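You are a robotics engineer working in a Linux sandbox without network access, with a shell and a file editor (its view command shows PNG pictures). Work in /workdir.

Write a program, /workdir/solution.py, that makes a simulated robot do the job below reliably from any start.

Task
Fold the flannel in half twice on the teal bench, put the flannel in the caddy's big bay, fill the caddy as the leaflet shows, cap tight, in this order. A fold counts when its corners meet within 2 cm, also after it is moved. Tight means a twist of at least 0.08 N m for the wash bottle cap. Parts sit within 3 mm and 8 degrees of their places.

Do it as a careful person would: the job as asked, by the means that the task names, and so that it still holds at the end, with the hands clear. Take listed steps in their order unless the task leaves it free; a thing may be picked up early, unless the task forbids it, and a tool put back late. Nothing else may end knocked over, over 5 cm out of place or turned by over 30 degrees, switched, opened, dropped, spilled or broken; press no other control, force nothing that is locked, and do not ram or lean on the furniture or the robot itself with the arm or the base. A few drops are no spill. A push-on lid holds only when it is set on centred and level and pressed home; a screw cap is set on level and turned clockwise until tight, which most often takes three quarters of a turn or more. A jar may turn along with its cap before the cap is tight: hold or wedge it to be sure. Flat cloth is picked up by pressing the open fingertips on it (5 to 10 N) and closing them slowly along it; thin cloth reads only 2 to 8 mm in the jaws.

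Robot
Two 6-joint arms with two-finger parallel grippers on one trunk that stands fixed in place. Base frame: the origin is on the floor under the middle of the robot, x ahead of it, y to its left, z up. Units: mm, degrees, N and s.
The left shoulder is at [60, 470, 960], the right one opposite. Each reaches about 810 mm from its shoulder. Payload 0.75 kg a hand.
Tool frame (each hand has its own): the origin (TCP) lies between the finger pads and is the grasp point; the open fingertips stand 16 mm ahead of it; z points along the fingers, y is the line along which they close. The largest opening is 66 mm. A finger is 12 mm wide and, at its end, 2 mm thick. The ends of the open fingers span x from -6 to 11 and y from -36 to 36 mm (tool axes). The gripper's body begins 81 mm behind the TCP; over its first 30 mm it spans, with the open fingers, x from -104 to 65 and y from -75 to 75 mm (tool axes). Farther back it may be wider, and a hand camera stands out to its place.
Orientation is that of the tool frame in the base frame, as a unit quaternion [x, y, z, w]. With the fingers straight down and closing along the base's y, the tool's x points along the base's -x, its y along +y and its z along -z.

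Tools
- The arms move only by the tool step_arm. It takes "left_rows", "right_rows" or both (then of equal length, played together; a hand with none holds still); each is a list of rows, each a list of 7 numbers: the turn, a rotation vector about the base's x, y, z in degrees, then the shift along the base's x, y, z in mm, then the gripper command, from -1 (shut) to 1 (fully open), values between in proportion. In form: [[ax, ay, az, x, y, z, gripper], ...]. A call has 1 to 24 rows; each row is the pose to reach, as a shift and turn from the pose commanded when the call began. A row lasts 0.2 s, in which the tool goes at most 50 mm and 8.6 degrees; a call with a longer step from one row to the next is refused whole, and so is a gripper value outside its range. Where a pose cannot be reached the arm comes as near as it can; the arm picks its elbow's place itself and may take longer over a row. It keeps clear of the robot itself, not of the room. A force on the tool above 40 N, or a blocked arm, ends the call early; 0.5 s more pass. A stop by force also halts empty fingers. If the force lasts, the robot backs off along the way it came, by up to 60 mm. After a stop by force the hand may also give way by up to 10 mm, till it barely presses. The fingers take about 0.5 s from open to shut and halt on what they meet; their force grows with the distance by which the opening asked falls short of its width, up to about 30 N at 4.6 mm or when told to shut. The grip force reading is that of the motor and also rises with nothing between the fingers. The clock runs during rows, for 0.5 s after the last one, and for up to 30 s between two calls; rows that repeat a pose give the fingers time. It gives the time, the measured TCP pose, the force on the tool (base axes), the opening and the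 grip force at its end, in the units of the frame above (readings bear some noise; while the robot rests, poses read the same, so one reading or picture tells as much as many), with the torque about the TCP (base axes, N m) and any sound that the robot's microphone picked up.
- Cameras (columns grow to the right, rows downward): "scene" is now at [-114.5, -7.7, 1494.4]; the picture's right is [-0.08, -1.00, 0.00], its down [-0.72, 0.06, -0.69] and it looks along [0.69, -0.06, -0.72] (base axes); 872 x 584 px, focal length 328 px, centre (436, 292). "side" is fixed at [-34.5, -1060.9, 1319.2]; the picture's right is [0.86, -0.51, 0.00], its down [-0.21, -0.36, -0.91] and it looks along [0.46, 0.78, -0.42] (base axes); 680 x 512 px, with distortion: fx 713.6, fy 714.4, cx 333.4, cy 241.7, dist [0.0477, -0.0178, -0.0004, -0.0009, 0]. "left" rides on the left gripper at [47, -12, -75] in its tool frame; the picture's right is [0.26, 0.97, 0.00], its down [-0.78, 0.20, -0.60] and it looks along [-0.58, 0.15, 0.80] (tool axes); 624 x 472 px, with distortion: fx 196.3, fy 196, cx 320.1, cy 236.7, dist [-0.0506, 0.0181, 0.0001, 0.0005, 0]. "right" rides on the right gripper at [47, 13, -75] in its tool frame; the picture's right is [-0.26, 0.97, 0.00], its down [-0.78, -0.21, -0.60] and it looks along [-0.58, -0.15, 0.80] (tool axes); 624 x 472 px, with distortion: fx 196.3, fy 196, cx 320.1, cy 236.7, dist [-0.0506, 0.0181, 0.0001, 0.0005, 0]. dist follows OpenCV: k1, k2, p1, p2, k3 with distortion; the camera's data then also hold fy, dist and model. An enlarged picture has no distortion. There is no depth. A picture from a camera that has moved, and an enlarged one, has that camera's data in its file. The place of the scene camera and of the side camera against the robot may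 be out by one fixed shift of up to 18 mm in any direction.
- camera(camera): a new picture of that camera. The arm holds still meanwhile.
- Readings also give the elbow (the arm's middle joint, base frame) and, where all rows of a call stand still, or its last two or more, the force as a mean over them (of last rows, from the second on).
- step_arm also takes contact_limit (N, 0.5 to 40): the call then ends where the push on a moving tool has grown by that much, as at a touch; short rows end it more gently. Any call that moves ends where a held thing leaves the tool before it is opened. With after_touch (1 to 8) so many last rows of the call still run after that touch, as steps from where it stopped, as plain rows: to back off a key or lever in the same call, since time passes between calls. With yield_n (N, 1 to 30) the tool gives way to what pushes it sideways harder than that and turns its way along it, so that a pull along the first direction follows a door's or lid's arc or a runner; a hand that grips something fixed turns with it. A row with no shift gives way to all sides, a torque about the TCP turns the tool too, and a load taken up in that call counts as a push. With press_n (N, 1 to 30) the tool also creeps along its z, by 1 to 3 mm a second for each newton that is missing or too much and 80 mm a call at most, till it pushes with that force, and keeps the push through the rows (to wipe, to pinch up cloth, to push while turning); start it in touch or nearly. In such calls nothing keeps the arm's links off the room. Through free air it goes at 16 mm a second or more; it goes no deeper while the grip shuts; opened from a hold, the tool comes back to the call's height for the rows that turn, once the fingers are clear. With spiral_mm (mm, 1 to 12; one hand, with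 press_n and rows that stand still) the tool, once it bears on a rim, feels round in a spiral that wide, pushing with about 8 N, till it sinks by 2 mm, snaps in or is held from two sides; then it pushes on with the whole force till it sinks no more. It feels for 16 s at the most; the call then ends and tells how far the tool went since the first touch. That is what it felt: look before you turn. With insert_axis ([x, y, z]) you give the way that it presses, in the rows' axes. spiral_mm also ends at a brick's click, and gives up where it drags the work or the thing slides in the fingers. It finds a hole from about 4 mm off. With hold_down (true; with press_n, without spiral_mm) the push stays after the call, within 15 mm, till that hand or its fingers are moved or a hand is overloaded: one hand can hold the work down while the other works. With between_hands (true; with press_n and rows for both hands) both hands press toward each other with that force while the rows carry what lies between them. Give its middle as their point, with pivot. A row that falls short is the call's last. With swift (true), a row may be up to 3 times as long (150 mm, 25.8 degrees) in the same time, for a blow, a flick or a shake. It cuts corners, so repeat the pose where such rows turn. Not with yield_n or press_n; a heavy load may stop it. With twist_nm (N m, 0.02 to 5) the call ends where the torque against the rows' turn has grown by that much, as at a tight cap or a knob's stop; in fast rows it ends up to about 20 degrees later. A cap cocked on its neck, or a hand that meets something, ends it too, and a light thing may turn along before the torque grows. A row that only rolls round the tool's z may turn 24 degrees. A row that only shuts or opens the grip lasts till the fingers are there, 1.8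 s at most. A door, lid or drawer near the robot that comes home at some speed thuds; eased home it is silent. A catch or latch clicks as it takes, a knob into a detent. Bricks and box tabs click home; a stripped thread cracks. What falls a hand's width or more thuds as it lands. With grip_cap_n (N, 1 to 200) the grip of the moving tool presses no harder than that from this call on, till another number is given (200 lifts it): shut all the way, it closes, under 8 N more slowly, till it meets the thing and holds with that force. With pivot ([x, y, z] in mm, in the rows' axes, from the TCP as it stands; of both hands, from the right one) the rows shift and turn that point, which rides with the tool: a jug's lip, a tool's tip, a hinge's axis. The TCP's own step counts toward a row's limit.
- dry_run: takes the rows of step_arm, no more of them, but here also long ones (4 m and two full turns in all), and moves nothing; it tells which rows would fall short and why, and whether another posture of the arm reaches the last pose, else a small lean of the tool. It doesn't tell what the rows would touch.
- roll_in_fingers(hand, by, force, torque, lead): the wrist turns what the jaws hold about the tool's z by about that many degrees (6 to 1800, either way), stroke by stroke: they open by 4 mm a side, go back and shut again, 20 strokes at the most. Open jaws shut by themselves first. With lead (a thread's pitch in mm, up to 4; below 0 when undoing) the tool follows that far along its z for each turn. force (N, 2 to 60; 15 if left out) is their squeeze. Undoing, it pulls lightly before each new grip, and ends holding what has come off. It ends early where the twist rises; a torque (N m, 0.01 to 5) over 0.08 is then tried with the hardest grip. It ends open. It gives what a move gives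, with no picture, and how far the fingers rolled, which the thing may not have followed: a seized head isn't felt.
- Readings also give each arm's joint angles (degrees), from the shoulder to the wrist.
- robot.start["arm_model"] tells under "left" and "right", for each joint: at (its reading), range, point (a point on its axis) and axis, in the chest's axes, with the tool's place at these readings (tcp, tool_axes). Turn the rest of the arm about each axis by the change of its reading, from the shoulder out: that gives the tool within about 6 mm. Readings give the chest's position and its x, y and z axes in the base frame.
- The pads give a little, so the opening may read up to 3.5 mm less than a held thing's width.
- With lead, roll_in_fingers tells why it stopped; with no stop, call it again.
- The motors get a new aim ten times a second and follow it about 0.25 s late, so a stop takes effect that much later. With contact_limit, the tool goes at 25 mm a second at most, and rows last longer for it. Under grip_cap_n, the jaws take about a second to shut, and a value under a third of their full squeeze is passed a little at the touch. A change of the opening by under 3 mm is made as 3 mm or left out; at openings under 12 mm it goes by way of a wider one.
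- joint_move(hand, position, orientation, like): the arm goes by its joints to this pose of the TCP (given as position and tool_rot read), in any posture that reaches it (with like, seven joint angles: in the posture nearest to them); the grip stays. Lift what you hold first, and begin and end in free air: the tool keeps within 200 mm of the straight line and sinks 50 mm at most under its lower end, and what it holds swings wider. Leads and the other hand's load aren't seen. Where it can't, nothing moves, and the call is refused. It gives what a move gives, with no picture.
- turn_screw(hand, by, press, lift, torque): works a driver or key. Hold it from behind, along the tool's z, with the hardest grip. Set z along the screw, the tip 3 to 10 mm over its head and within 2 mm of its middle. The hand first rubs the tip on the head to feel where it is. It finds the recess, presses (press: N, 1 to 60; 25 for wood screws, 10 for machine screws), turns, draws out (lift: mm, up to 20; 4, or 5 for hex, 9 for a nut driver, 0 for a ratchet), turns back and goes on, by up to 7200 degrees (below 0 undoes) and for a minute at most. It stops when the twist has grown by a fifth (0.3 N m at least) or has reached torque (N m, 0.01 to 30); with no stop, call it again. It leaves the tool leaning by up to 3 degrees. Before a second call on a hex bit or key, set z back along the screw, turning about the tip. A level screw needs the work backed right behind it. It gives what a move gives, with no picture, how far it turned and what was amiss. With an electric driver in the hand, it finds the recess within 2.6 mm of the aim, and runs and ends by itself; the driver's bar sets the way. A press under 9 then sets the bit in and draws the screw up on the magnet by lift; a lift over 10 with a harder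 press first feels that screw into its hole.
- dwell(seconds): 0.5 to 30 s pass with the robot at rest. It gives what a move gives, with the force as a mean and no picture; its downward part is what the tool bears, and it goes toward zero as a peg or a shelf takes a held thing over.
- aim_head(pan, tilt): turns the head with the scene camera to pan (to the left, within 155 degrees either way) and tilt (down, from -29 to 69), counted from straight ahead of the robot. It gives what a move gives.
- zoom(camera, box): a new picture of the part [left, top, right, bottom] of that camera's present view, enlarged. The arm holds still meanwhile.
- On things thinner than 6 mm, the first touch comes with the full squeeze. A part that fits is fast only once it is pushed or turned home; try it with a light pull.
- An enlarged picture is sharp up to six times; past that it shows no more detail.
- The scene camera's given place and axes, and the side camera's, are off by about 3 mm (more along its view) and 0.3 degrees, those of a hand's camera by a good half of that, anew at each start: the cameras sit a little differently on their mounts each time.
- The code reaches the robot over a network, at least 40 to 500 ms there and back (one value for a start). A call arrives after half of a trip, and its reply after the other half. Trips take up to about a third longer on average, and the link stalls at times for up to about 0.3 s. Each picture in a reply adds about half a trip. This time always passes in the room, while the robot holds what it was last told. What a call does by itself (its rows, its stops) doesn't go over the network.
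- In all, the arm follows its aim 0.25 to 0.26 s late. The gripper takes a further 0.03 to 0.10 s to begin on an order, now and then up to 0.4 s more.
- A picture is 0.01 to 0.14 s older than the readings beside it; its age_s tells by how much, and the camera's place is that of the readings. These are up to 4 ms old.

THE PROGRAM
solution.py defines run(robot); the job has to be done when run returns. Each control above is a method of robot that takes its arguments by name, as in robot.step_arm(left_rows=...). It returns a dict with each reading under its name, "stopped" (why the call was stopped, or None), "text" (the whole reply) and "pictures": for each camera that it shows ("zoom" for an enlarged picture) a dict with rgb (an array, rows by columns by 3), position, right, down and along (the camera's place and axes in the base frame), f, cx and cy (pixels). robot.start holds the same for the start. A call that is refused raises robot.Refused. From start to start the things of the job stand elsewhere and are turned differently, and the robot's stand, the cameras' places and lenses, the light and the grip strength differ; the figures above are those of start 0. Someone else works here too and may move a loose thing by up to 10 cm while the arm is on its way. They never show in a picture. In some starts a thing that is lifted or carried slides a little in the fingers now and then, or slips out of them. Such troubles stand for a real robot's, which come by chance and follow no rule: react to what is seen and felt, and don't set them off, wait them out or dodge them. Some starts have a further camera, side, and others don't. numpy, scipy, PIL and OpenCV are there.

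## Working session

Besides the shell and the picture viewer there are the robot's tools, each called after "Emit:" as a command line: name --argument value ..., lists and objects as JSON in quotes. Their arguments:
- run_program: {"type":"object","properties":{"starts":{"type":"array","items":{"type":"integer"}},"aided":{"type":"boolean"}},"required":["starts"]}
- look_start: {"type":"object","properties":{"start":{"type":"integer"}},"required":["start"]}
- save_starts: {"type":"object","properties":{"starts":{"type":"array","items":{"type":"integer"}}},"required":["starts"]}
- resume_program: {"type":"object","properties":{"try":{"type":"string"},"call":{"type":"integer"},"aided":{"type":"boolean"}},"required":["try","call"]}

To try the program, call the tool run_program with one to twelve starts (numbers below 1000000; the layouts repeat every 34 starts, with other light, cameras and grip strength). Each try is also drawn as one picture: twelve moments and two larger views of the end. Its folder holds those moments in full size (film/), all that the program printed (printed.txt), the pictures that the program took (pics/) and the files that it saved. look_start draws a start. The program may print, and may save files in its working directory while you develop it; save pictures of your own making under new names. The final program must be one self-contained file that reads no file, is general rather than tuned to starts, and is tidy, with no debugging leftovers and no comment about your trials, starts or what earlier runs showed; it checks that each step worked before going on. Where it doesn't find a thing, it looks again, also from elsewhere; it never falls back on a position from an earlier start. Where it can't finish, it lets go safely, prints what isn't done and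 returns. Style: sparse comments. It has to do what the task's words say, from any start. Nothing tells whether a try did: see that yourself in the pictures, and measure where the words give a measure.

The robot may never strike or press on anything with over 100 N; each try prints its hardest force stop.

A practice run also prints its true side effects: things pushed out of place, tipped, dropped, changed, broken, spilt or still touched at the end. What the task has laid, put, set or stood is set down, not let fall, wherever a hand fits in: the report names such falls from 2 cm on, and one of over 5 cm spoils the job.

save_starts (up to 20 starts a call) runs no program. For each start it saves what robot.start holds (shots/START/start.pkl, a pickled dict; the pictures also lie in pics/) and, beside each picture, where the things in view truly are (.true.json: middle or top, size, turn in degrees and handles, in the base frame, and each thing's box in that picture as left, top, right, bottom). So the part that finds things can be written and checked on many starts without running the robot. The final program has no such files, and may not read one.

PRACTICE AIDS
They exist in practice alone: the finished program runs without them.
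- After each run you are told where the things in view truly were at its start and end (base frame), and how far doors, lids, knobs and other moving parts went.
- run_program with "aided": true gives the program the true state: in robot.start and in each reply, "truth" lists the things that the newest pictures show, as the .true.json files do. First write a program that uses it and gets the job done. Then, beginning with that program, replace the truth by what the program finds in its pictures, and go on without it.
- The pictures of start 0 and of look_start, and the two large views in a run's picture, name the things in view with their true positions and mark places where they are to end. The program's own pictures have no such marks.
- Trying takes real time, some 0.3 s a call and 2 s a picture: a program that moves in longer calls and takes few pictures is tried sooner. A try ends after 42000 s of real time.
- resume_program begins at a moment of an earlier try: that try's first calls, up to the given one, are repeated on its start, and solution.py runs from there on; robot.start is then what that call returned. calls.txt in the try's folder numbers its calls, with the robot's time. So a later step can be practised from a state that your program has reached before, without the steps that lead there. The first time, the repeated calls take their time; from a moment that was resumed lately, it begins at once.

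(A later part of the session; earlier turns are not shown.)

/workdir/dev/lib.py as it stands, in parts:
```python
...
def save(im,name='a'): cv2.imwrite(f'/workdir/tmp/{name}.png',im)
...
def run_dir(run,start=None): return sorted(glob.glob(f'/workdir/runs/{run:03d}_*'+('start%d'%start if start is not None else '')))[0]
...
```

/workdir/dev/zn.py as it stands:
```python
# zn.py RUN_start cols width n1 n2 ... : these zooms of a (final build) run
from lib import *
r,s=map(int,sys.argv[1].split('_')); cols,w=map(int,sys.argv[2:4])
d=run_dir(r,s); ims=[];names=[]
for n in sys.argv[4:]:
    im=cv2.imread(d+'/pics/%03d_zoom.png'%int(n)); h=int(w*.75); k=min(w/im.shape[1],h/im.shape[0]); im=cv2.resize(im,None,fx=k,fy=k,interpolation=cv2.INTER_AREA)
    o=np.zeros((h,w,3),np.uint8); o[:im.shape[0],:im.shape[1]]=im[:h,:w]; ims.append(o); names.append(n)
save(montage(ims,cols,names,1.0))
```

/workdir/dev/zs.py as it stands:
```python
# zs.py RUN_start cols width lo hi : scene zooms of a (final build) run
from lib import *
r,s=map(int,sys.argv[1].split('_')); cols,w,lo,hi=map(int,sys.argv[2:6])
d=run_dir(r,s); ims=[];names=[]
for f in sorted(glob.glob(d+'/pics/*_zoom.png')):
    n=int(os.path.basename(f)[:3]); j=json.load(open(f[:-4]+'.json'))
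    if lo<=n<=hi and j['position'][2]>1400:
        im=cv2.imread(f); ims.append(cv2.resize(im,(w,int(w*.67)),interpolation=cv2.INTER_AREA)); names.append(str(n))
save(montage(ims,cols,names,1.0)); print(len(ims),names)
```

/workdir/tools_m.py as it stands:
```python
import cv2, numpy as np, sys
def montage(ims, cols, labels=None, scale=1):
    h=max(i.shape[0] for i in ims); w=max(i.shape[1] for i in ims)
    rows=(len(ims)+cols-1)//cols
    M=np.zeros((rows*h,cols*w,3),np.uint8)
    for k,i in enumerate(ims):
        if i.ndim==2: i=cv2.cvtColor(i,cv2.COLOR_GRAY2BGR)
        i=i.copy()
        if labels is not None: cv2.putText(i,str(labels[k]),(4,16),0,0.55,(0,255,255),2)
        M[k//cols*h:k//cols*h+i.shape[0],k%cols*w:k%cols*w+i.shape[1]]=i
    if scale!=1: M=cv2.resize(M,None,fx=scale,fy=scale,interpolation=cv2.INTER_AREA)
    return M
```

Emit:
run_program --starts '[1066,1067,1068,1069,1070,1071,1072,1073,1074,1075,1076,1077]'

```text
start 1066: the program ran to its end; ended at 834 s after 466 calls; force stops 0; side effects: none; picture: runs/236_start1066/film.png
truly, at the start (base frame, mm): flannel middle [404.0, 316.0, 741.0], its own corners [[227.0, 450.0, 741.0], [269.0, 151.0, 741.0], [570.0, 187.0, 741.0], [529.0, 486.0, 743.0]], 100% lying open; teal bench top [570.0, 130.0, 740.0], turned -90.0 degrees; caddy's big bay top [501.0, -20.0, 748.0], turned -90.0 degrees; velvet record brush middle [287.0, -281.0, 758.0], turned 177.0 degrees; record wash bottle middle [432.0, -247.0, 780.0], turned 91.0 degrees; record weight middle [525.0, -363.0, 758.0], turned 155.0 degrees; spindle adapter middle [508.0, -288.0, 749.0], turned 152.0 degrees; spindle adapter middle [608.0, -189.0, 749.0], turned 125.0 degrees; stylus brush middle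 [255.0, -187.0, 760.0], turned 74.0 degrees; wash bottle cap middle [344.0, -208.0, 749.0], turned 55.0 degrees; brush stand middle [545.0, -185.0, 749.0], turned -180.0 degrees; record care caddy middle [435.0, -20.0, 761.0], turned -90.0 degrees
truly, at the end (base frame, mm): flannel middle [527.0, 18.0, 755.0], its own corners [[596.0, 76.0, 749.0], [595.0, 77.0, 752.0], [594.0, 76.0, 751.0], [591.0, 77.0, 749.0]], 23% lying open; teal bench top [570.0, 130.0, 740.0], turned -90.0 degrees; caddy's big bay top [504.0, -19.0, 748.0], turned -90.0 degrees; velvet record brush middle [308.0, 19.0, 772.0], turned -90.0 degrees; record wash bottle middle [310.0, -82.0, 794.0], turned 179.0 degrees; record weight middle [370.0, 42.0, 772.0], turned -163.0 degrees; spindle adapter middle [369.0, -22.0, 781.0], turned -163.0 degrees; spindle adapter middle [370.0, -22.0, 763.0], turned 155.0 degrees; stylus brush middle [375.0, -82.0, 774.0], turned 59.0 degrees; wash bottle cap middle [310.0, -82.0, 829.0], turned 68.0 degrees

start 1067: the program ran to its end; ended at 787 s after 388 calls; force stops 0; side effects: none; picture: runs/236_start1067/film.png
truly, at the start (base frame, mm): flannel middle [407.0, 221.0, 741.0], its own corners [[224.0, 346.0, 741.0], [281.0, 50.0, 741.0], [580.0, 100.0, 741.0], [523.0, 397.0, 743.0]], 100% lying open; teal bench top [520.0, 80.0, 740.0], turned -90.0 degrees; caddy's big bay top [451.0, -70.0, 748.0], turned -90.0 degrees; velvet record brush middle [253.0, -323.0, 758.0], turned 102.0 degrees; record wash bottle middle [326.0, -277.0, 780.0], turned -84.0 degrees; record weight middle [357.0, -422.0, 758.0], turned 125.0 degrees; spindle adapter middle [404.0, -323.0, 749.0], turned 5.0 degrees; spindle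 adapter middle [646.0, -256.0, 749.0], turned -81.0 degrees; stylus brush middle [387.0, -259.0, 760.0], turned 34.0 degrees; wash bottle cap middle [611.0, -397.0, 749.0], turned 51.0 degrees; brush stand middle [495.0, -235.0, 749.0], turned 180.0 degrees; record care caddy middle [385.0, -70.0, 761.0], turned -90.0 degrees
truly, at the end (base frame, mm): flannel middle [479.0, -34.0, 756.0], its own corners [[543.0, 26.0, 750.0], [537.0, 26.0, 766.0], [536.0, 26.0, 764.0], [543.0, 25.0, 754.0]], 24% lying open; teal bench top [520.0, 80.0, 740.0], turned -90.0 degrees; caddy's big bay top [451.0, -70.0, 748.0], turned -90.0 degrees; velvet record brush middle [256.0, -34.0, 772.0], turned -90.0 degrees; record wash bottle middle [258.0, -134.0, 794.0], turned 0.0 degrees; record weight middle [317.0, -10.0, 772.0], turned 168.0 degrees; spindle adapter middle [317.0, -74.0, 781.0], turned 4.0 degrees; spindle adapter middle [317.0, -74.0, 763.0], turned -41.0 degrees; stylus brush middle [323.0, -134.0, 774.0], turned 48.0 degrees; wash bottle cap middle [258.0, -134.0, 829.0], turned 110.0 degrees; brush stand middle [495.0, -235.0, 749.0], turned 180.0 degrees

start 1068: the program ran to its end; ended at 837 s after 415 calls; force stops 0; side effects: none; picture: runs/236_start1068/film.png
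truly, at the start (base frame, mm): flannel middle [460.0, 183.0, 741.0], its own corners [[254.0, 264.0, 741.0], [375.0, -12.0, 741.0], [655.0, 105.0, 744.0], [534.0, 381.0, 743.0]], 100% lying open; teal bench top [570.0, -20.0, 740.0], turned -90.0 degrees; caddy's big bay top [501.0, -170.0, 748.0], turned -90.0 degrees; velvet record brush middle [311.0, -475.0, 758.0], turned -177.0 degrees; record wash bottle middle [419.0, -541.0, 780.0], turned 42.0 degrees; record weight middle [484.0, -365.0, 758.0], turned -95.0 degrees; spindle adapter middle [546.0, -468.0, 749.0], turned 155.0 degrees; spindle adapter middle [284.0, -338.0, 749.0], turned -162.0 degrees; stylus brush middle [744.0, -344.0, 760.0], turned -31.0 degrees; wash bottle cap middle [660.0, -367.0, 749.0], turned 115.0 degrees; brush stand middle [545.0, -335.0, 749.0], turned 180.0 degrees; record care caddy middle [435.0, -170.0, 761.0], turned -90.0 degrees
truly, at the end (base frame, mm): flannel middle [526.0, -133.0, 757.0], its own corners [[592.0, -74.0, 749.0], [593.0, -76.0, 751.0], [593.0, -76.0, 749.0], [582.0, -74.0, 751.0]], 23% lying open; teal bench top [570.0, -20.0, 740.0], turned -90.0 degrees; caddy's big bay top [501.0, -170.0, 748.0], turned -90.0 degrees; velvet record brush middle [306.0, -133.0, 772.0], turned -90.0 degrees; record wash bottle middle [308.0, -234.0, 794.0], turned 89.0 degrees; record weight middle [367.0, -110.0, 772.0], turned -61.0 degrees; spindle adapter middle [367.0, -174.0, 763.0], turned -160.0 degrees; spindle adapter middle [367.0, -174.0, 781.0], turned -148.0 degrees; stylus brush middle [373.0, -233.0, 774.0], turned -46.0 degrees; wash bottle cap middle [308.0, -234.0, 829.0], turned 144.0 degrees; brush stand middle [545.0, -335.0, 749.0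], turned 180.0 degrees; record care caddy middle [435.0, -170.0, 761.0], turned -90.0 degrees

start 1069: the program ran to its end; ended at 791 s after 387 calls; force stops 0; side effects: none; picture: runs/236_start1069/film.png
truly, at the start (base frame, mm): flannel middle [414.0, 344.0, 741.0], its own corners [[254.0, 497.0, 741.0], [261.0, 195.0, 741.0], [565.0, 197.0, 741.0], [557.0, 499.0, 743.0]], 100% lying open; teal bench top [570.0, 130.0, 740.0], turned -90.0 degrees; caddy's big bay top [501.0, -20.0, 748.0], turned -90.0 degrees; velvet record brush middle [275.0, -199.0, 758.0], turned -90.0 degrees; record wash bottle middle [458.0, -365.0, 780.0], turned -154.0 degrees; record weight middle [426.0, -211.0, 758.0], turned -7.0 degrees; spindle adapter middle [407.0, -293.0, 749.0], turned -106.0 degrees; spindle adapter middle [500.0, -294.0, 749.0], turned 142.0 degrees; stylus brush middle [687.0, -267.0, 760.0], turned -93.0 degrees; wash bottle cap middle [323.0, -340.0, 749.0], turned 97.0 degrees; record care caddy middle [435.0, -20.0, 761.0], turned -90.0 degrees; brush stand middle [545.0, -185.0, 749.0], turned 180.0 degrees
truly, at the end (base frame, mm): flannel middle [525.0, 15.0, 755.0], its own corners [[593.0, 74.0, 749.0], [593.0, 76.0, 751.0], [593.0, 76.0, 750.0], [593.0, 72.0, 750.0]], 24% lying open; teal bench top [570.0, 130.0, 740.0], turned -90.0 degrees; caddy's big bay top [502.0, -20.0, 748.0], turned -90.0 degrees; velvet record brush middle [306.0, 17.0, 772.0], turned -90.0 degrees; record wash bottle middle [308.0, -84.0, 794.0], turned -91.0 degrees; record weight middle [367.0, 40.0, 772.0], turned 22.0 degrees; spindle adapter middle [367.0, -23.0, 763.0], turned -76.0 degrees; spindle adapter middle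 [367.0, -23.0, 781.0], turned -174.0 degrees; stylus brush middle [373.0, -84.0, 774.0], turned -64.0 degrees; wash bottle cap middle [308.0, -84.0, 829.0], turned 126.0 degrees; brush stand middle [545.0, -185.0, 749.0], turned 180.0 degrees

start 1070: the program ran to its end; ended at 703 s after 379 calls; force stops 0; side effects: none; picture: runs/236_start1070/film.png
truly, at the start (base frame, mm): flannel middle [510.0, 160.0, 741.0], its own corners [[379.0, 338.0, 741.0], [333.0, 40.0, 741.0], [633.0, -12.0, 741.0], [678.0, 287.0, 743.0]], 100% lying open; teal bench top [620.0, -20.0, 740.0], turned -90.0 degrees; caddy's big bay top [551.0, -170.0, 748.0], turned -90.0 degrees; velvet record brush middle [442.0, -346.0, 758.0], turned -96.0 degrees; record wash bottle middle [411.0, -506.0, 780.0], turned -2.0 degrees; record weight middle [733.0, -388.0, 758.0], turned -34.0 degrees; spindle adapter middle [727.0, -311.0, 749.0], turned -153.0 degrees; spindle adapter middle [557.0, -454.0, 749.0], turned 125.0 degrees; stylus brush middle [323.0, -355.0, 760.0], turned 174.0 degrees; wash bottle cap middle [648.0, -427.0, 749.0], turned 108.0 degrees; record care caddy middle [485.0, -170.0, 761.0], turned -90.0 degrees
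truly, at the end (base frame, mm): flannel middle [571.0, -135.0, 755.0], its own corners [[643.0, -75.0, 749.0], [638.0, -74.0, 753.0], [638.0, -75.0, 752.0], [632.0, -75.0, 749.0]], 25% lying open; teal bench top [620.0, -20.0, 740.0], turned -90.0 degrees; caddy's big bay top [552.0, -170.0, 748.0], turned -90.0 degrees; velvet record brush middle [355.0, -133.0, 772.0], turned -90.0 degrees; record wash bottle middle [358.0, -233.0, 794.0], turned -1.0 degrees; record weight middle [418.0, -109.0, 772.0], turned 40.0 degrees; spindle adapter middle [418.0, -173.0, 763.0], turned -92.0 degrees; spindle adapter middle [418.0, -173.0, 781.0], turned 170.0 degrees; stylus brush middle [423.0, -233.0, 774.0], turned 174.0 degrees; wash bottle cap middle [358.0, -233.0, 829.0], turned 151.0 degrees; brush stand middle [595.0, -335.0, 749.0], turned 180.0 degrees; record care caddy middle [485.0, -170.0, 761.0], turned -90.0 degrees

start 1071: the program ran to its end; ended at 914 s after 399 calls; force stops 0; side effects: none; picture: runs/236_start1071/film.png
truly, at the start (base frame, mm): flannel middle [463.0, 261.0, 741.0], its own corners [[316.0, 427.0, 741.0], [298.0, 126.0, 741.0], [600.0, 101.0, 741.0], [619.0, 403.0, 743.0]], 100% lying open; teal bench top [570.0, 30.0, 740.0], turned -90.0 degrees; caddy's big bay top [501.0, -120.0, 748.0], turned -90.0 degrees; velvet record brush middle [268.0, -326.0, 758.0], turned -71.0 degrees; record wash bottle middle [352.0, -278.0, 780.0], turned 9.0 degrees; record weight middle [452.0, -300.0, 758.0], turned 75.0 degrees; spindle adapter middle [560.0, -448.0, 749.0], turned 130.0 degrees; spindle adapter middle [363.0, -364.0, 749.0], turned 143.0 degrees; stylus brush middle [491.0, -452.0,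 760.0], turned 109.0 degrees; wash bottle cap middle [665.0, -250.0, 749.0], turned -16.0 degrees; record care caddy middle [435.0, -120.0, 761.0], turned -90.0 degrees; brush stand middle [545.0, -285.0, 749.0], turned -180.0 degrees
truly, at the end (base frame, mm): flannel middle [525.0, -80.0, 756.0], its own corners [[593.0, -24.0, 773.0], [587.0, -24.0, 755.0], [584.0, -24.0, 752.0], [591.0, -24.0, 750.0]], 23% lying open; teal bench top [570.0, 30.0, 740.0], turned -90.0 degrees; caddy's big bay top [502.0, -120.0, 748.0], turned -90.0 degrees; velvet record brush middle [305.0, -85.0, 772.0], turned -90.0 degrees; record wash bottle middle [308.0, -184.0, 794.0], turned 88.0 degrees; record weight middle [367.0, -59.0, 772.0], turned 128.0 degrees; spindle adapter middle [368.0, -124.0, 781.0], turned 176.0 degrees; spindle adapter middle [367.0, -125.0, 763.0], turned 178.0 degrees; stylus brush middle [374.0, -183.0, 774.0], turned 161.0 degrees; wash bottle cap middle [308.0, -184.0, 829.0], turned 12.0 degrees; brush stand middle [545.0, -285.0, 749.0], turned -180.0 degrees; record care caddy middle [435.0, -120.0, 761.0], turned -90.0 degrees

start 1072: the program ran to its end; ended at 718 s after 355 calls; force stops 0; side effects: none; picture: runs/236_start1072/film.png
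truly, at the start (base frame, mm): flannel middle [422.0, 201.0, 741.0], its own corners [[274.0, 366.0, 741.0], [258.0, 65.0, 741.0], [561.0, 42.0, 741.0], [577.0, 344.0, 743.0]], 100% lying open; teal bench top [570.0, 30.0, 740.0], turned -90.0 degrees; caddy's big bay top [501.0, -120.0, 748.0], turned -90.0 degrees; velvet record brush middle [360.0, -385.0, 758.0], turned 19.0 degrees; record wash bottle middle [697.0, -412.0, 780.0], turned 3.0 degrees; record weight middle [394.0, -280.0, 758.0], turned -38.0 degrees; spindle adapter middle [485.0, -509.0, 749.0], turned -12.0 degrees; spindle adapter middle [555.0, -444.0, 749.0], turned -123.0 degrees; stylus brush middle [543.0, -384.0, 760.0], turned -149.0 degrees; wash bottle cap middle [659.0, -267.0, 749.0], turned -161.0 degrees; record care caddy middle [435.0, -120.0, 761.0], turned -90.0 degrees; brush stand middle [545.0, -285.0, 749.0], turned 180.0 degrees
truly, at the end (base frame, mm): flannel middle [522.0, -86.0, 754.0], its own corners [[593.0, -24.0, 749.0], [590.0, -24.0, 754.0], [590.0, -25.0, 753.0], [590.0, -24.0, 750.0]], 25% lying open; teal bench top [570.0, 30.0, 740.0], turned -90.0 degrees; caddy's big bay top [502.0, -120.0, 748.0], turned -90.0 degrees; velvet record brush middle [305.0, -84.0, 772.0], turned 90.0 degrees; record wash bottle middle [308.0, -184.0, 794.0], turned 89.0 degrees; record weight middle [368.0, -60.0, 772.0], turned -8.0 degrees; spindle adapter middle [368.0, -124.0, 781.0], turned 31.0 degrees; spindle adapter middle [367.0, -124.0, 763.0], turned -49.0 degrees; stylus brush middle [374.0, -184.0, 774.0], turned -119.0 degrees; wash bottle cap middle [308.0, -184.0, 829.0], turned -133.0 degrees; brush stand middle [545.0, -285.0, 749.0], turned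 180.0 degrees; record care caddy middle [435.0, -120.0, 761.0], turned -90.0 degrees

start 1073: the program ran to its end; ended at 803 s after 410 calls; force stops 0; side effects: none; picture: runs/236_start1073/film.png
truly, at the start (base frame, mm): flannel middle [423.0, 195.0, 741.0], its own corners [[233.0, 310.0, 741.0], [306.0, 17.0, 741.0], [602.0, 84.0, 741.0], [529.0, 377.0, 743.0]], 100% lying open; teal bench top [570.0, 30.0, 740.0], turned -90.0 degrees; caddy's big bay top [501.0, -120.0, 748.0], turned -90.0 degrees; velvet record brush middle [398.0, -279.0, 758.0], turned -23.0 degrees; record wash bottle middle [674.0, -456.0, 780.0], turned -155.0 degrees; record weight middle [672.0, -331.0, 758.0], turned 15.0 degrees; spindle adapter middle [539.0, -457.0, 749.0], turned 115.0 degrees; spindle adapter middle [516.0, -359.0, 749.0], turned 95.0 degrees; stylus brush middle [482.0, -425.0, 760.0], turned -82.0 degrees; wash bottle cap middle [291.0, -382.0, 749.0], turned 40.0 degrees; record care caddy middle [435.0, -120.0, 761.0], turned -90.0 degrees; brush stand middle [545.0, -285.0, 749.0], turned 180.0 degrees; leaflet middle [745.0, 9.0, 873.0], turned -87.0 degrees
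truly, at the end (base frame, mm): flannel middle [524.0, -82.0, 756.0], its own corners [[596.0, -26.0, 749.0], [591.0, -23.0, 752.0], [591.0, -24.0, 751.0], [587.0, -24.0, 749.0]], 23% lying open; teal bench top [570.0, 30.0, 740.0], turned -90.0 degrees; caddy's big bay top [506.0, -120.0, 748.0], turned -89.0 degrees; velvet record brush middle [309.0, -87.0, 772.0], turned 91.0 degrees; record wash bottle middle [314.0, -188.0, 794.0], turned -90.0 degrees; record weight middle [370.0, -62.0, 772.0], turned 62.0 degrees; spindle adapter middle [371.0, -126.0, 781.0], turned 155.0 degrees; spindle adapter middle [372.0, -126.0, 763.0], turned 121.0 degrees; stylus brush middle [379.0, -186.0, 774.0], turned 97.0 degrees; wash bottle cap middle [314.0, -188.0, 829.0], turned 70.0 degrees; brush stand middle [545.0, -285.0, 749.0], turned 180.0 degrees

start 1074: the program ran to its end; ended at 1001 s after 441 calls; force stops 0; side effects: none; picture: runs/236_start1074/film.png
truly, at the start (base frame, mm): flannel middle [503.0, 263.0, 741.0], its own corners [[349.0, 423.0, 741.0], [344.0, 121.0, 741.0], [647.0, 109.0, 741.0], [653.0, 411.0, 743.0]], 100% lying open; teal bench top [620.0, 80.0, 740.0], turned -90.0 degrees; caddy's big bay top [551.0, -70.0, 748.0], turned -90.0 degrees; velvet record brush middle [325.0, -317.0, 758.0], turned -158.0 degrees; record wash bottle middle [547.0, -338.0, 780.0], turned -28.0 degrees; record weight middle [412.0, -226.0, 758.0], turned 37.0 degrees; spindle adapter middle [522.0, -240.0, 749.0], turned -5.0 degrees; spindle adapter middle [615.0, -374.0, 749.0], turned -8.0 degrees; stylus brush middle [662.0, -252.0, 760.0], turned -11.0 degrees; wash bottle cap middle [612.0, -441.0, 749.0],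 turned -178.0 degrees; record care caddy middle [485.0, -70.0, 761.0], turned -90.0 degrees; brush stand middle [595.0, -235.0, 749.0], turned -180.0 degrees
truly, at the end (base frame, mm): flannel middle [570.0, -38.0, 754.0], its own corners [[642.0, 24.0, 749.0], [635.0, 25.0, 757.0], [631.0, 25.0, 750.0], [638.0, 23.0, 754.0]], 24% lying open; teal bench top [620.0, 80.0, 740.0], turned -90.0 degrees; caddy's big bay top [550.0, -72.0, 748.0], turned -90.0 degrees; velvet record brush middle [353.0, -36.0, 772.0], turned -90.0 degrees; record wash bottle middle [357.0, -136.0, 794.0], turned 90.0 degrees; record weight middle [416.0, -12.0, 772.0], turned 53.0 degrees; spindle adapter middle [416.0, -76.0, 763.0], turned 10.0 degrees; spindle adapter middle [416.0, -75.0, 781.0], turned 35.0 degrees; stylus brush middle [422.0, -135.0, 774.0], turned -26.0 degrees; wash bottle cap middle [357.0, -136.0, 829.0], turned -134.0 degrees; brush stand middle [595.0, -235.0, 749.0], turned -180.0 degrees

start 1075: the program ran to its end; ended at 504 s after 206 calls; force stops 0; side effects: none; picture: runs/236_start1075/film.png
truly, at the start (base frame, mm): flannel middle [445.0, 311.0, 741.0], its own corners [[260.0, 433.0, 741.0], [321.0, 137.0, 741.0], [620.0, 193.0, 741.0], [559.0, 489.0, 743.0]], 100% lying open; teal bench top [570.0, 130.0, 740.0], turned -90.0 degrees; caddy's big bay top [501.0, -20.0, 748.0], turned -90.0 degrees; velvet record brush middle [394.0, -310.0, 758.0], turned -171.0 degrees; record wash bottle middle [291.0, -369.0, 780.0], turned -159.0 degrees; record weight middle [514.0, -371.0, 758.0], turned 170.0 degrees; spindle adapter middle [566.0, -266.0, 749.0], turned 96.0 degrees; spindle adapter middle [694.0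, -199.0, 749.0], turned -53.0 degrees; stylus brush middle [599.0, -180.0, 760.0], turned -164.0 degrees; wash bottle cap middle [402.0, -213.0, 749.0], turned -20.0 degrees; record care caddy middle [435.0, -20.0, 761.0], turned -90.0 degrees; brush stand middle [545.0, -185.0, 749.0], turned 180.0 degrees; leaflet middle [771.0, 65.0, 873.0], turned -98.0 degrees
truly, at the end (base frame, mm): flannel middle [388.0, 195.0, 748.0], its own corners [[271.0, 174.0, 741.0], [353.0, 109.0, 743.0], [345.0, 101.0, 741.0], [286.0, 151.0, 741.0]], 32% lying open; teal bench top [570.0, 130.0, 740.0], turned -90.0 degrees; caddy's big bay top [501.0, -20.0, 748.0], turned -90.0 degrees; velvet record brush middle [394.0, -310.0, 758.0], turned -171.0 degrees; record wash bottle middle [291.0, -369.0, 780.0], turned -159.0 degrees; record weight middle [514.0, -371.0, 758.0], turned 170.0 degrees; spindle adapter middle [566.0, -266.0, 749.0], turned 96.0 degrees; spindle adapter middle [694.0, -199.0, 749.0], turned -53.0 degrees; stylus brush middle [599.0, -180.0, 760.0], turned -164.0 degrees; wash bottle cap middle [402.0, -213.0, 749.0], turned -20.0 degrees; brush stand middle [545.0, -185.0, 749.0], turned 180.0 degrees
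Not done: fold the flannel twice; put it in the big bay; fill the caddy; screw the cap on tight (the flannel does not lie flat and square)

start 1076: the program ran to its end; ended at 826 s after 440 calls; force stops 0; side effects: none; picture: runs/236_start1076/film.png
truly, at the start (base frame, mm): flannel middle [457.0, 353.0, 741.0], its own corners [[275.0, 480.0, 741.0], [329.0, 183.0, 741.0], [629.0, 231.0, 741.0], [575.0, 528.0, 743.0]], 100% lying open; teal bench top [570.0, 130.0, 740.0], turned -90.0 degrees; caddy's big bay top [501.0, -20.0, 748.0], turned -90.0 degrees; velvet record brush middle [435.0, -164.0, 758.0], turned -8.0 degrees; record wash bottle middle [446.0, -243.0, 780.0], turned -81.0 degrees; record weight middle [620.0, -204.0, 758.0], turned 111.0 degrees; spindle adapter middle [418.0, -315.0, 749.0], turned 29.0 degrees; spindle adapter middle [609.0, -390.0, 749.0], turned 157.0 degrees; stylus brush middle [498.0, -343.0, 760.0], turned 39.0 degrees; wash bottle cap middle [340.0, -261.0, 749.0], turned 100.0 degrees; record care caddy middle [435.0, -20.0, 761.0], turned -90.0 degrees; brush stand middle [545.0, -185.0, 749.0], turned -180.0 degrees
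truly, at the end (base frame, mm): flannel middle [526.0, 16.0, 755.0], its own corners [[593.0, 66.0, 749.0], [593.0, 76.0, 755.0], [592.0, 74.0, 754.0], [593.0, 69.0, 753.0]], 23% lying open; teal bench top [570.0, 130.0, 740.0], turned -90.0 degrees; caddy's big bay top [501.0, -19.0, 748.0], turned -90.0 degrees; velvet record brush middle [305.0, 17.0, 772.0], turned 90.0 degrees; record wash bottle middle [308.0, -84.0, 794.0], turned 0.0 degrees; record weight middle [367.0, 41.0, 772.0], turned 141.0 degrees; spindle adapter middle [367.0, -23.0, 763.0], turned 59.0 degrees; spindle adapter middle [367.0, -23.0, 781.0], turned -159.0 degrees; stylus brush middle [374.0, -83.0, 774.0], turned 70.0 degrees; wash bottle cap middle [308.0, -84.0, 829.0], turned 132.0 degrees; brush stand middle [545.0, -185.0, 749.0], turned -180.0 degrees

start 1077: the program ran to its end; ended at 775 s after 378 calls; force stops 0; side effects: none; picture: runs/236_start1077/film.png
truly, at the start (base frame, mm): flannel middle [464.0, 167.0, 741.0], its own corners [[289.0, 303.0, 741.0], [327.0, 4.0, 741.0], [629.0, 35.0, 741.0], [591.0, 335.0, 743.0]], 100% lying open; teal bench top [570.0, 30.0, 740.0], turned -90.0 degrees; caddy's big bay top [501.0, -120.0, 748.0], turned -90.0 degrees; velvet record brush middle [306.0, -458.0, 758.0], turned 125.0 degrees; record wash bottle middle [290.0, -285.0, 780.0], turned 172.0 degrees; record weight middle [687.0, -331.0, 758.0], turned 141.0 degrees; spindle adapter middle [534.0, -359.0, 749.0], turned 104.0 degrees; spindle adapter middle [524.0, -483.0, 749.0], turned 61.0 degrees; stylus brush middle [451.0, -405.0, 760.0], turned -42.0 degrees; wash bottle cap middle [375.0, -263.0, 749.0], turned -81.0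 degrees; brush stand middle [545.0, -285.0, 749.0], turned 180.0 degrees; record care caddy middle [435.0, -120.0, 761.0], turned -90.0 degrees
truly, at the end (base frame, mm): flannel middle [528.0, -78.0, 758.0], its own corners [[593.0, -24.0, 749.0], [593.0, -24.0, 753.0], [593.0, -24.0, 751.0], [588.0, -24.0, 750.0]], 22% lying open; teal bench top [570.0, 30.0, 740.0], turned -90.0 degrees; caddy's big bay top [502.0, -120.0, 748.0], turned -90.0 degrees; velvet record brush middle [305.0, -85.0, 772.0], turned -89.0 degrees; record wash bottle middle [308.0, -184.0, 794.0], turned 180.0 degrees; record weight middle [368.0, -61.0, 772.0], turned -174.0 degrees; spindle adapter middle [368.0, -124.0, 763.0], turned 134.0 degrees; spindle adapter middle [368.0, -124.0, 781.0], turned 106.0 degrees; stylus brush middle [373.0, -183.0, 774.0], turned -12.0 degrees; wash bottle cap middle [308.0, -184.0, 829.0], turned -95.0 degrees; brush stand middle [545.0, -285.0, 749.0], turned 180.0 degrees; record care caddy middle [435.0, -120.0, 761.0], turned -90.0 degrees
```

```bash
cd /workdir/dev; python3 zs.py 236_1075 4 390 30 260
```

```text
14 ['40', '51', '64', '82', '108', '117', '135', '156', '182', '183', '204', '226', '244', '245']
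```

View /workdir/tmp/a.png

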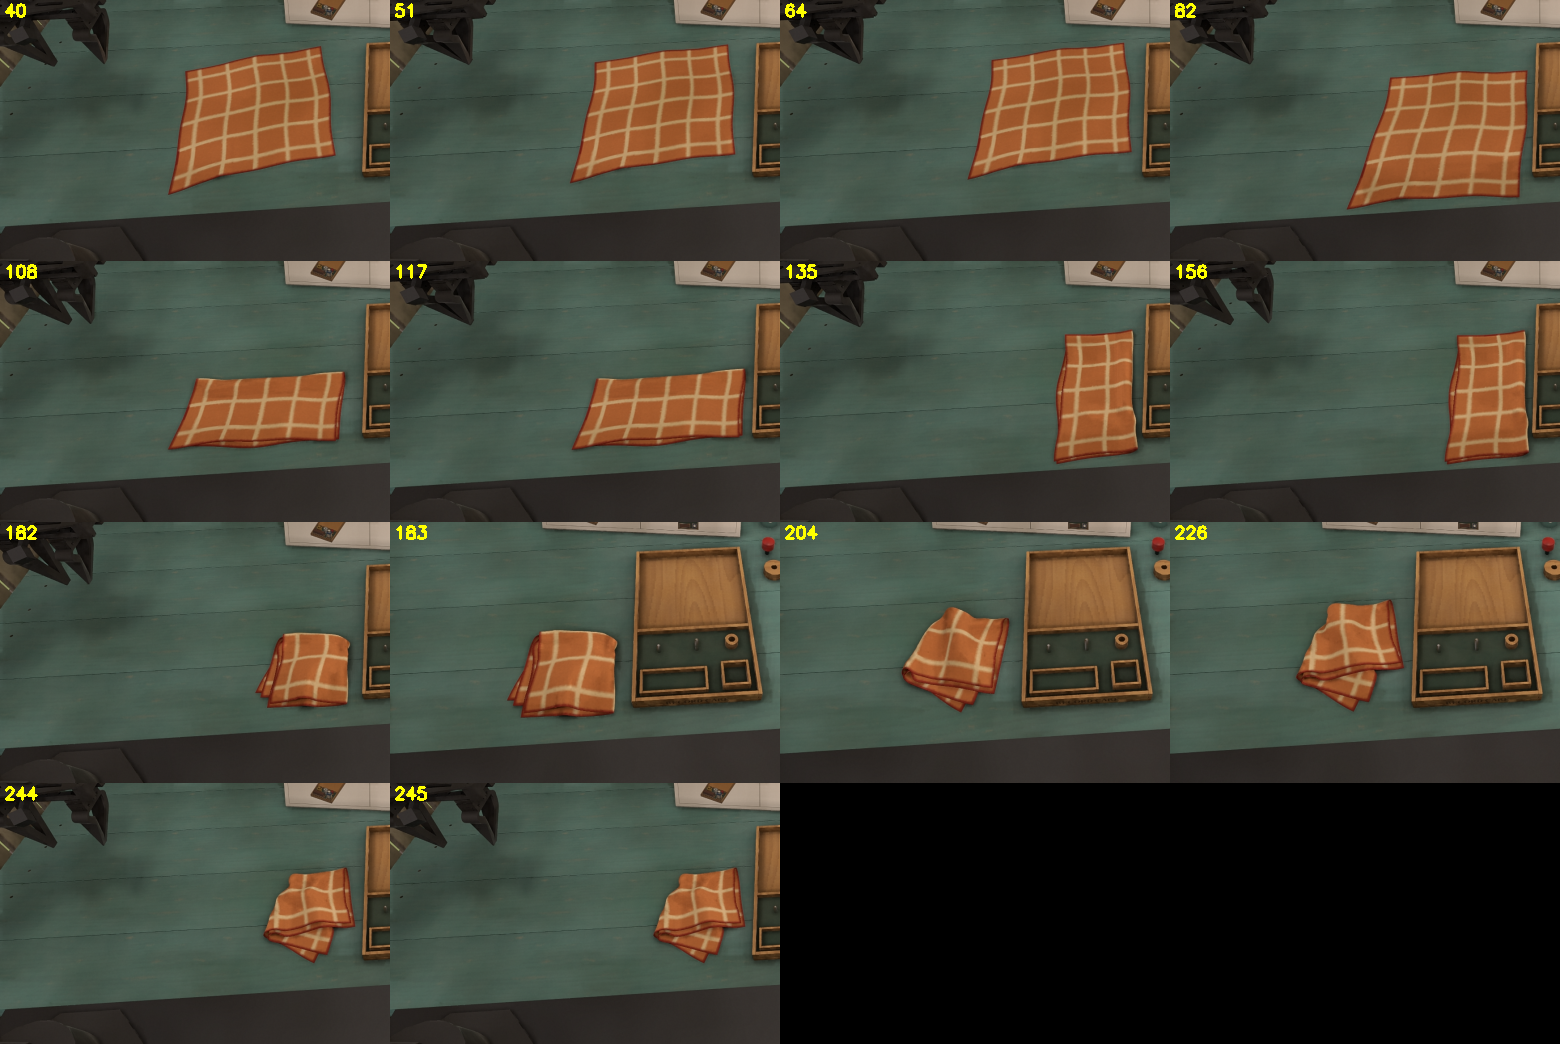

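```bash
cd /workdir/dev && ls ../runs/236_start1075/pics | grep png | awk -F_ '$1>134' | tr '\n' ' '; sed -n '112,206p' ../runs/236_start1075/calls.txt | awk '{printf "%s:%s:%s  ", $1,$2,substr($4,1,4)}'; python3 zn.py 236_1075 3 520 156 $(ls ../runs/236_start1075/pics | grep zoom.png | awk -F_ '$1>156 && $1<182 {print $1}') 183 204 226
```

```text
135_zoom.png 140_zoom.png 141_zoom.png 156_zoom.png 161_zoom.png 162_zoom.png 182_zoom.png 183_zoom.png 204_zoom.png 226_zoom.png 244_zoom.png 245_zoom.png 112:279.8:zoom  113:281.4:step  114:282.7:step  115:283.8:step  116:285.8:step  117:286.9:join  118:288.7:step  119:290.6:step  120:291.8:join  121:293.5:step  122:295.6:step  123:299.6:step  124:301.8:step  125:306.7:step  126:307.1:zoom  127:312.1:step  128:318.0:step  129:319.4:step  130:319.8:zoom  131:320.4:zoom  132:322.0:step  133:323.3:step  134:324.5:step  135:327.2:step  136:328.9:step  137:331.1:step  138:334.9:step  139:338.4:step  140:342.9:step  141:345.1:step  142:347.9:step  143:350.1:step  144:351.2:join  145:355.6:step  146:357.6:step  147:358.7:join  148:363.7:step  149:364.1:zoom  150:364.8:zoom  151:370.7:step  152:376.6:step  153:377.9:step  154:379.9:step  155:381.2:step  156:386.4:step  157:389.0:step  158:390.5:step  159:392.3:step  160:394.0:step  161:395.5:step  162:398.1:step  163:399.8:step  164:402.0:step  165:406.3:step  166:408.5:step  167:413.4:step  168:413.9:zoom  169:419.6:step  170:425.6:step  171:426.9:step  172:428.9:step  173:430.2:step  174:431.3:step  175:432.5:step  176:434.2:step  177:436.7:step  178:438.3:step  179:440.0:step  180:441.8:step  181:443.3:step  182:445.9:step  183:447.7:step  184:449.8:step  185:454.2:step  186:456.3:step  187:461.3:step  188:461.7:zoom  189:467.5:step  190:469.6:step  191:471.2:step  192:472.3:step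  193:478.4:step  194:479.9:step  195:481.4:step  196:483.4:step  197:484.5:step  198:485.7:step  199:486.8:step  200:488.9:step  201:493.5:step  202:495.9:step  203:497.0:join  204:502.4:step  205:502.8:zoom  206:503.6:zoom  
```

View /workdir/tmp/a.png

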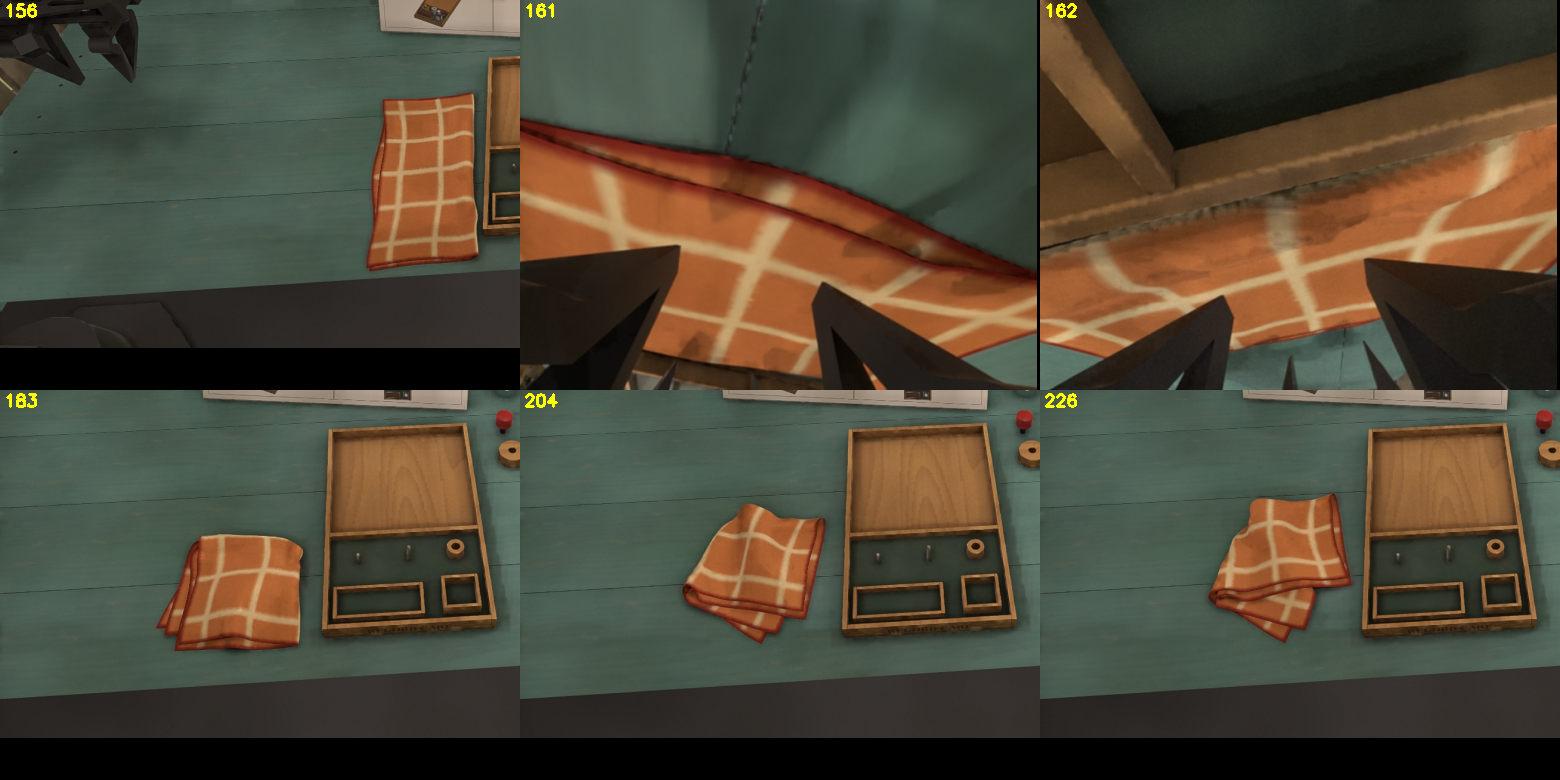

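```bash
cd /workdir && cat > exp/peek_only.py <<'E'
import numpy as np
def run(robot):
    s = robot.start
    print({k: s[k] for k in s if k not in ('pictures', 'truth', 'arm_model', 'text')})
    r = robot.camera(camera='scene'); p = r['pictures']['scene']
    f = [t for t in r.get('truth', []) if t['name'] == 'flannel']
    c = np.array(f[0]['centre'], float) if f else np.array([400, 200, 780.])
    X = np.array([p['right'], p['down'], p['along']]) @ (c - p['position'])
    u, v = X[:2] / X[2] * p['f'] + (p['cx'], p['cy'])
    robot.zoom(camera='scene', box=[int(u - 90), int(v - 68), int(u + 90), int(v + 52)])
    for cam in ('left', 'right'):
        robot.camera(camera=cam)
E
cp exp/peek_only.py solution.py
```

```text
(no output)
```

Emit:
resume_program --try "236_start1075" --call 138 --aided true

```text
start 1075: the program ran to its end; ended at 338 s after 4 calls; force stops 0; side effects: polishing cloth is still touched; picture: runs/237_start1075/film.png
truly, at the start (base frame, mm): flannel middle [445.0, 311.0, 741.0], its own corners [[260.0, 433.0, 741.0], [321.0, 137.0, 741.0], [620.0, 193.0, 741.0], [559.0, 489.0, 743.0]], 100% lying open; teal bench top [570.0, 130.0, 740.0], turned -90.0 degrees; caddy's big bay top [501.0, -20.0, 748.0], turned -90.0 degrees; velvet record brush middle [394.0, -310.0, 758.0], turned -171.0 degrees; record wash bottle middle [291.0, -369.0, 780.0], turned -159.0 degrees; record weight middle [514.0, -371.0, 758.0], turned 170.0 degrees; spindle adapter middle [566.0, -266.0, 749.0], turned 96.0 degrees; spindle adapter middle [694.0, -199.0, 749.0], turned -53.0 degrees; stylus brush middle [599.0, -180.0, 760.0], turned -164.0 degrees; wash bottle cap middle [402.0, -213.0, 749.0], turned -20.0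 degrees; record care caddy middle [435.0, -20.0, 761.0], turned -90.0 degrees; brush stand middle [545.0, -185.0, 749.0], turned 180.0 degrees; leaflet middle [771.0, 65.0, 873.0], turned -98.0 degrees
truly, at the end (base frame, mm): flannel middle [383.0, 179.0, 840.0], its own corners [[399.0, 258.0, 770.0], [369.0, 240.0, 775.0], [367.0, 235.0, 761.0], [387.0, 259.0, 771.0]], 10% lying open; teal bench top [570.0, 130.0, 740.0], turned -90.0 degrees; caddy's big bay top [501.0, -20.0, 748.0], turned -90.0 degrees; velvet record brush middle [394.0, -310.0, 758.0], turned -171.0 degrees; record wash bottle middle [291.0, -369.0, 780.0], turned -159.0 degrees; record weight middle [514.0, -371.0, 758.0], turned 170.0 degrees; spindle adapter middle [566.0, -266.0, 749.0], turned 96.0 degrees; spindle adapter middle [694.0, -199.0, 749.0], turned -53.0 degrees; stylus brush middle [599.0, -180.0, 760.0], turned -164.0 degrees; wash bottle cap middle [402.0, -213.0, 749.0], turned -20.0 degrees; record care caddy middle [435.0, -20.0, 761.0], turned -90.0 degrees; brush stand middle [545.0, -185.0, 749.0], turned 180.0 degrees; leaflet middle [771.0, 65.0, 873.0], turned -98.0 degrees
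{'stopped': None, 'clock': 334.9, 'left_position': [383.5, 234.7, 920.4], 'left_tool_rot': [0.647, 0.725, -0.174, 0.162], 'left_wrist_force': [-0.5, -1.0, -4.2], 'left_wrist_torque': [-0.04, -0.12, 0.01], 'left_width': 3.0, 'left_grasp_force': 22.2, 'left_joint angles': [24.0, 6.6, 0.0, 114.1, 32.2, 51.4, -78.1], 'left_elbow': [146.0, 431.9, 1251.0], 'right_position': [387.3, 121.9, 915.8], 'right_tool_rot': [0.688, -0.653, -0.228, -0.222], 'right_wrist_force': [-2.3, -3.5, -2.9], 'right_wrist_torque': [0.06, -0.04, 0.04], 'right_width': 1.9, 'right_grasp_force': 21.4, 'right_joint angles': [54.9, 53.6, 0.0, 39.2, 25.3, 58.7, -45.9], 'right_elbow': [218.8, -244.0, 1090.1], "left joints allow a turn about the tool's z of": [90.0, -250.0], "right joints allow a turn about the tool's z of": [220.0, -130.0], 'chest position': [0.0, -0.0, 960.3], 'chest axes': [[1.0, 0.0, 0.0], [0.0, 1.0, 0.0], [0.0, 0.0, 1.0]], 'head pan, tilt': [-4.0, 49.0]}
```

Emit:
resume_program --try "236_start1075" --call 139 --aided true

```text
start 1075: the program ran to its end; ended at 341 s after 4 calls; force stops 0; side effects: polishing cloth is still touched; picture: runs/238_start1075/film.png
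truly, at the start (base frame, mm): flannel middle [445.0, 311.0, 741.0], its own corners [[260.0, 433.0, 741.0], [321.0, 137.0, 741.0], [620.0, 193.0, 741.0], [559.0, 489.0, 743.0]], 100% lying open; teal bench top [570.0, 130.0, 740.0], turned -90.0 degrees; caddy's big bay top [501.0, -20.0, 748.0], turned -90.0 degrees; velvet record brush middle [394.0, -310.0, 758.0], turned -171.0 degrees; record wash bottle middle [291.0, -369.0, 780.0], turned -159.0 degrees; record weight middle [514.0, -371.0, 758.0], turned 170.0 degrees; spindle adapter middle [566.0, -266.0, 749.0], turned 96.0 degrees; spindle adapter middle [694.0, -199.0, 749.0], turned -53.0 degrees; stylus brush middle [599.0, -180.0, 760.0], turned -164.0 degrees; wash bottle cap middle [402.0, -213.0, 749.0], turned -20.0 degrees; record care caddy middle [435.0, -20.0, 761.0], turned -90.0 degrees; brush stand middle [545.0, -185.0, 749.0], turned 180.0 degrees; leaflet middle [771.0, 65.0, 873.0], turned -98.0 degrees
truly, at the end (base frame, mm): flannel middle [235.0, 188.0, 833.0], its own corners [[254.0, 268.0, 764.0], [223.0, 251.0, 768.0], [221.0, 247.0, 755.0], [243.0, 269.0, 765.0]], 11% lying open; teal bench top [570.0, 130.0, 740.0], turned -90.0 degrees; caddy's big bay top [501.0, -20.0, 748.0], turned -90.0 degrees; velvet record brush middle [394.0, -310.0, 758.0], turned -171.0 degrees; record wash bottle middle [291.0, -369.0, 780.0], turned -159.0 degrees; record weight middle [514.0, -371.0, 758.0], turned 170.0 degrees; spindle adapter middle [566.0, -266.0, 749.0], turned 96.0 degrees; spindle adapter middle [694.0, -199.0, 749.0], turned -53.0 degrees; stylus brush middle [599.0, -180.0, 760.0], turned -164.0 degrees; wash bottle cap middle [402.0, -213.0, 749.0], turned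 -20.0 degrees; record care caddy middle [435.0, -20.0, 761.0], turned -90.0 degrees
{'stopped': None, 'clock': 338.4, 'left_position': [238.2, 244.1, 914.6], 'left_tool_rot': [0.671, 0.704, -0.177, 0.152], 'left_wrist_force': [4.2, -2.2, -1.1], 'left_wrist_torque': [0.0, 0.04, -0.07], 'left_width': 3.0, 'left_grasp_force': 22.2, 'left_joint angles': [36.5, -14.6, 0.0, 139.7, 32.9, 44.2, -72.7], 'left_elbow': [46.0, 480.9, 1265.0], 'right_position': [236.1, 128.9, 907.8], 'right_tool_rot': [-0.662, 0.677, 0.228, 0.227], 'right_wrist_force': [3.9, 9.4, -1.1], 'right_wrist_torque': [-0.11, 0.04, 0.11], 'right_width': 1.9, 'right_grasp_force': 21.4, 'right_joint angles': [69.8, 36.3, 0.0, 73.3, 20.3, 36.2, -31.8], 'right_elbow': [137.8, -258.0, 1167.1], "left joints allow a turn about the tool's z of": [100.0, -240.0], "right joints allow a turn about the tool's z of": [200.0, -140.0], 'chest position': [0.0, -0.0, 960.3], 'chest axes': [[1.0, 0.0, 0.0], [0.0, 1.0, 0.0], [0.0, 0.0, 1.0]], 'head pan, tilt': [-4.0, 49.0]}
```

Emit:
resume_program --try "236_start1075" --call 140 --aided true

```text
start 1075: the program ran to its end; ended at 346 s after 4 calls; force stops 0; side effects: polishing cloth is still touched; picture: runs/239_start1075/film.png
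truly, at the start (base frame, mm): flannel middle [445.0, 311.0, 741.0], its own corners [[260.0, 433.0, 741.0], [321.0, 137.0, 741.0], [620.0, 193.0, 741.0], [559.0, 489.0, 743.0]], 100% lying open; teal bench top [570.0, 130.0, 740.0], turned -90.0 degrees; caddy's big bay top [501.0, -20.0, 748.0], turned -90.0 degrees; velvet record brush middle [394.0, -310.0, 758.0], turned -171.0 degrees; record wash bottle middle [291.0, -369.0, 780.0], turned -159.0 degrees; record weight middle [514.0, -371.0, 758.0], turned 170.0 degrees; spindle adapter middle [566.0, -266.0, 749.0], turned 96.0 degrees; spindle adapter middle [694.0, -199.0, 749.0], turned -53.0 degrees; stylus brush middle [599.0, -180.0, 760.0], turned -164.0 degrees; wash bottle cap middle [402.0, -213.0, 749.0], turned -20.0 degrees; record care caddy middle [435.0, -20.0, 761.0], turned -90.0 degrees; brush stand middle [545.0, -185.0, 749.0], turned 180.0 degrees; leaflet middle [771.0, 65.0, 873.0], turned -98.0 degrees
truly, at the end (base frame, mm): flannel middle [348.0, 195.0, 749.0], its own corners [[299.0, 286.0, 741.0], [276.0, 256.0, 743.0], [269.0, 260.0, 741.0], [290.0, 275.0, 743.0]], 27% lying open; teal bench top [570.0, 130.0, 740.0], turned -90.0 degrees; caddy's big bay top [501.0, -20.0, 748.0], turned -90.0 degrees; velvet record brush middle [394.0, -310.0, 758.0], turned -171.0 degrees; record wash bottle middle [291.0, -369.0, 780.0], turned -159.0 degrees; record weight middle [514.0, -371.0, 758.0], turned 170.0 degrees; spindle adapter middle [566.0, -266.0, 749.0], turned 96.0 degrees; spindle adapter middle [694.0, -199.0, 749.0], turned -53.0 degrees; stylus brush middle [599.0, -180.0, 760.0], turned -164.0 degrees; wash bottle cap middle [402.0, -213.0, 749.0], turned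 -20.0 degrees; record care caddy middle [435.0, -20.0, 761.0], turned -90.0 degrees; brush stand middle [545.0, -185.0, 749.0], turned 180.0 degrees; leaflet middle [771.0, 65.0, 873.0], turned -98.0 degrees
{'stopped': None, 'clock': 342.9, 'left_position': [410.4, 241.0, 770.4], 'left_tool_rot': [0.67, 0.704, -0.175, 0.159], 'left_wrist_force': [-5.5, 0.3, 2.5], 'left_wrist_torque': [0.01, -0.06, 0.14], 'left_width': 3.0, 'left_grasp_force': 22.2, 'left_joint angles': [21.3, 29.9, 0.0, 114.0, 47.5, 35.8, -105.1], 'left_elbow': [247.0, 396.9, 1190.0], 'right_position': [402.5, 128.6, 760.6], 'right_tool_rot': [-0.667, 0.674, 0.215, 0.234], 'right_wrist_force': [-8.6, -10.7, 4.4], 'right_wrist_torque': [-0.06, 0.1, 0.1], 'right_width': 2.3, 'right_grasp_force': 21.6, 'right_joint angles': [54.8, 68.3, 0.0, 40.3, 28.5, 42.6, -51.0], 'right_elbow': [232.8, -224.0, 1016.1], "left joints allow a turn about the tool's z of": [70.0, -280.0], "right joints allow a turn about the tool's z of": [220.0, -120.0], 'chest position': [0.0, -0.0, 960.3], 'chest axes': [[1.0, 0.0, 0.0], [0.0, 1.0, 0.0], [0.0, 0.0, 1.0]], 'head pan, tilt': [-4.0, 49.0]}
```

```bash
cd /workdir/dev && cat > pm.py <<'E'
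# pm.py w RUN.. : zoom/left/right of peek_only runs
from lib import *
w=int(sys.argv[1]); ims=[];names=[]
for r in sys.argv[2:]:
    d=run_dir(int(r))
    for k in ('zoom','left','right'):
        im=cv2.imread(sorted(glob.glob(d+'/pics/*_%s.png'%k))[-1]); ims.append(cv2.resize(im,(w,int(w*.72)),interpolation=cv2.INTER_AREA)); names.append(r+k)
save(montage(ims,3,names,1.0))
E
python3 pm.py 500 237 238 239
```

```text
(no output)
```

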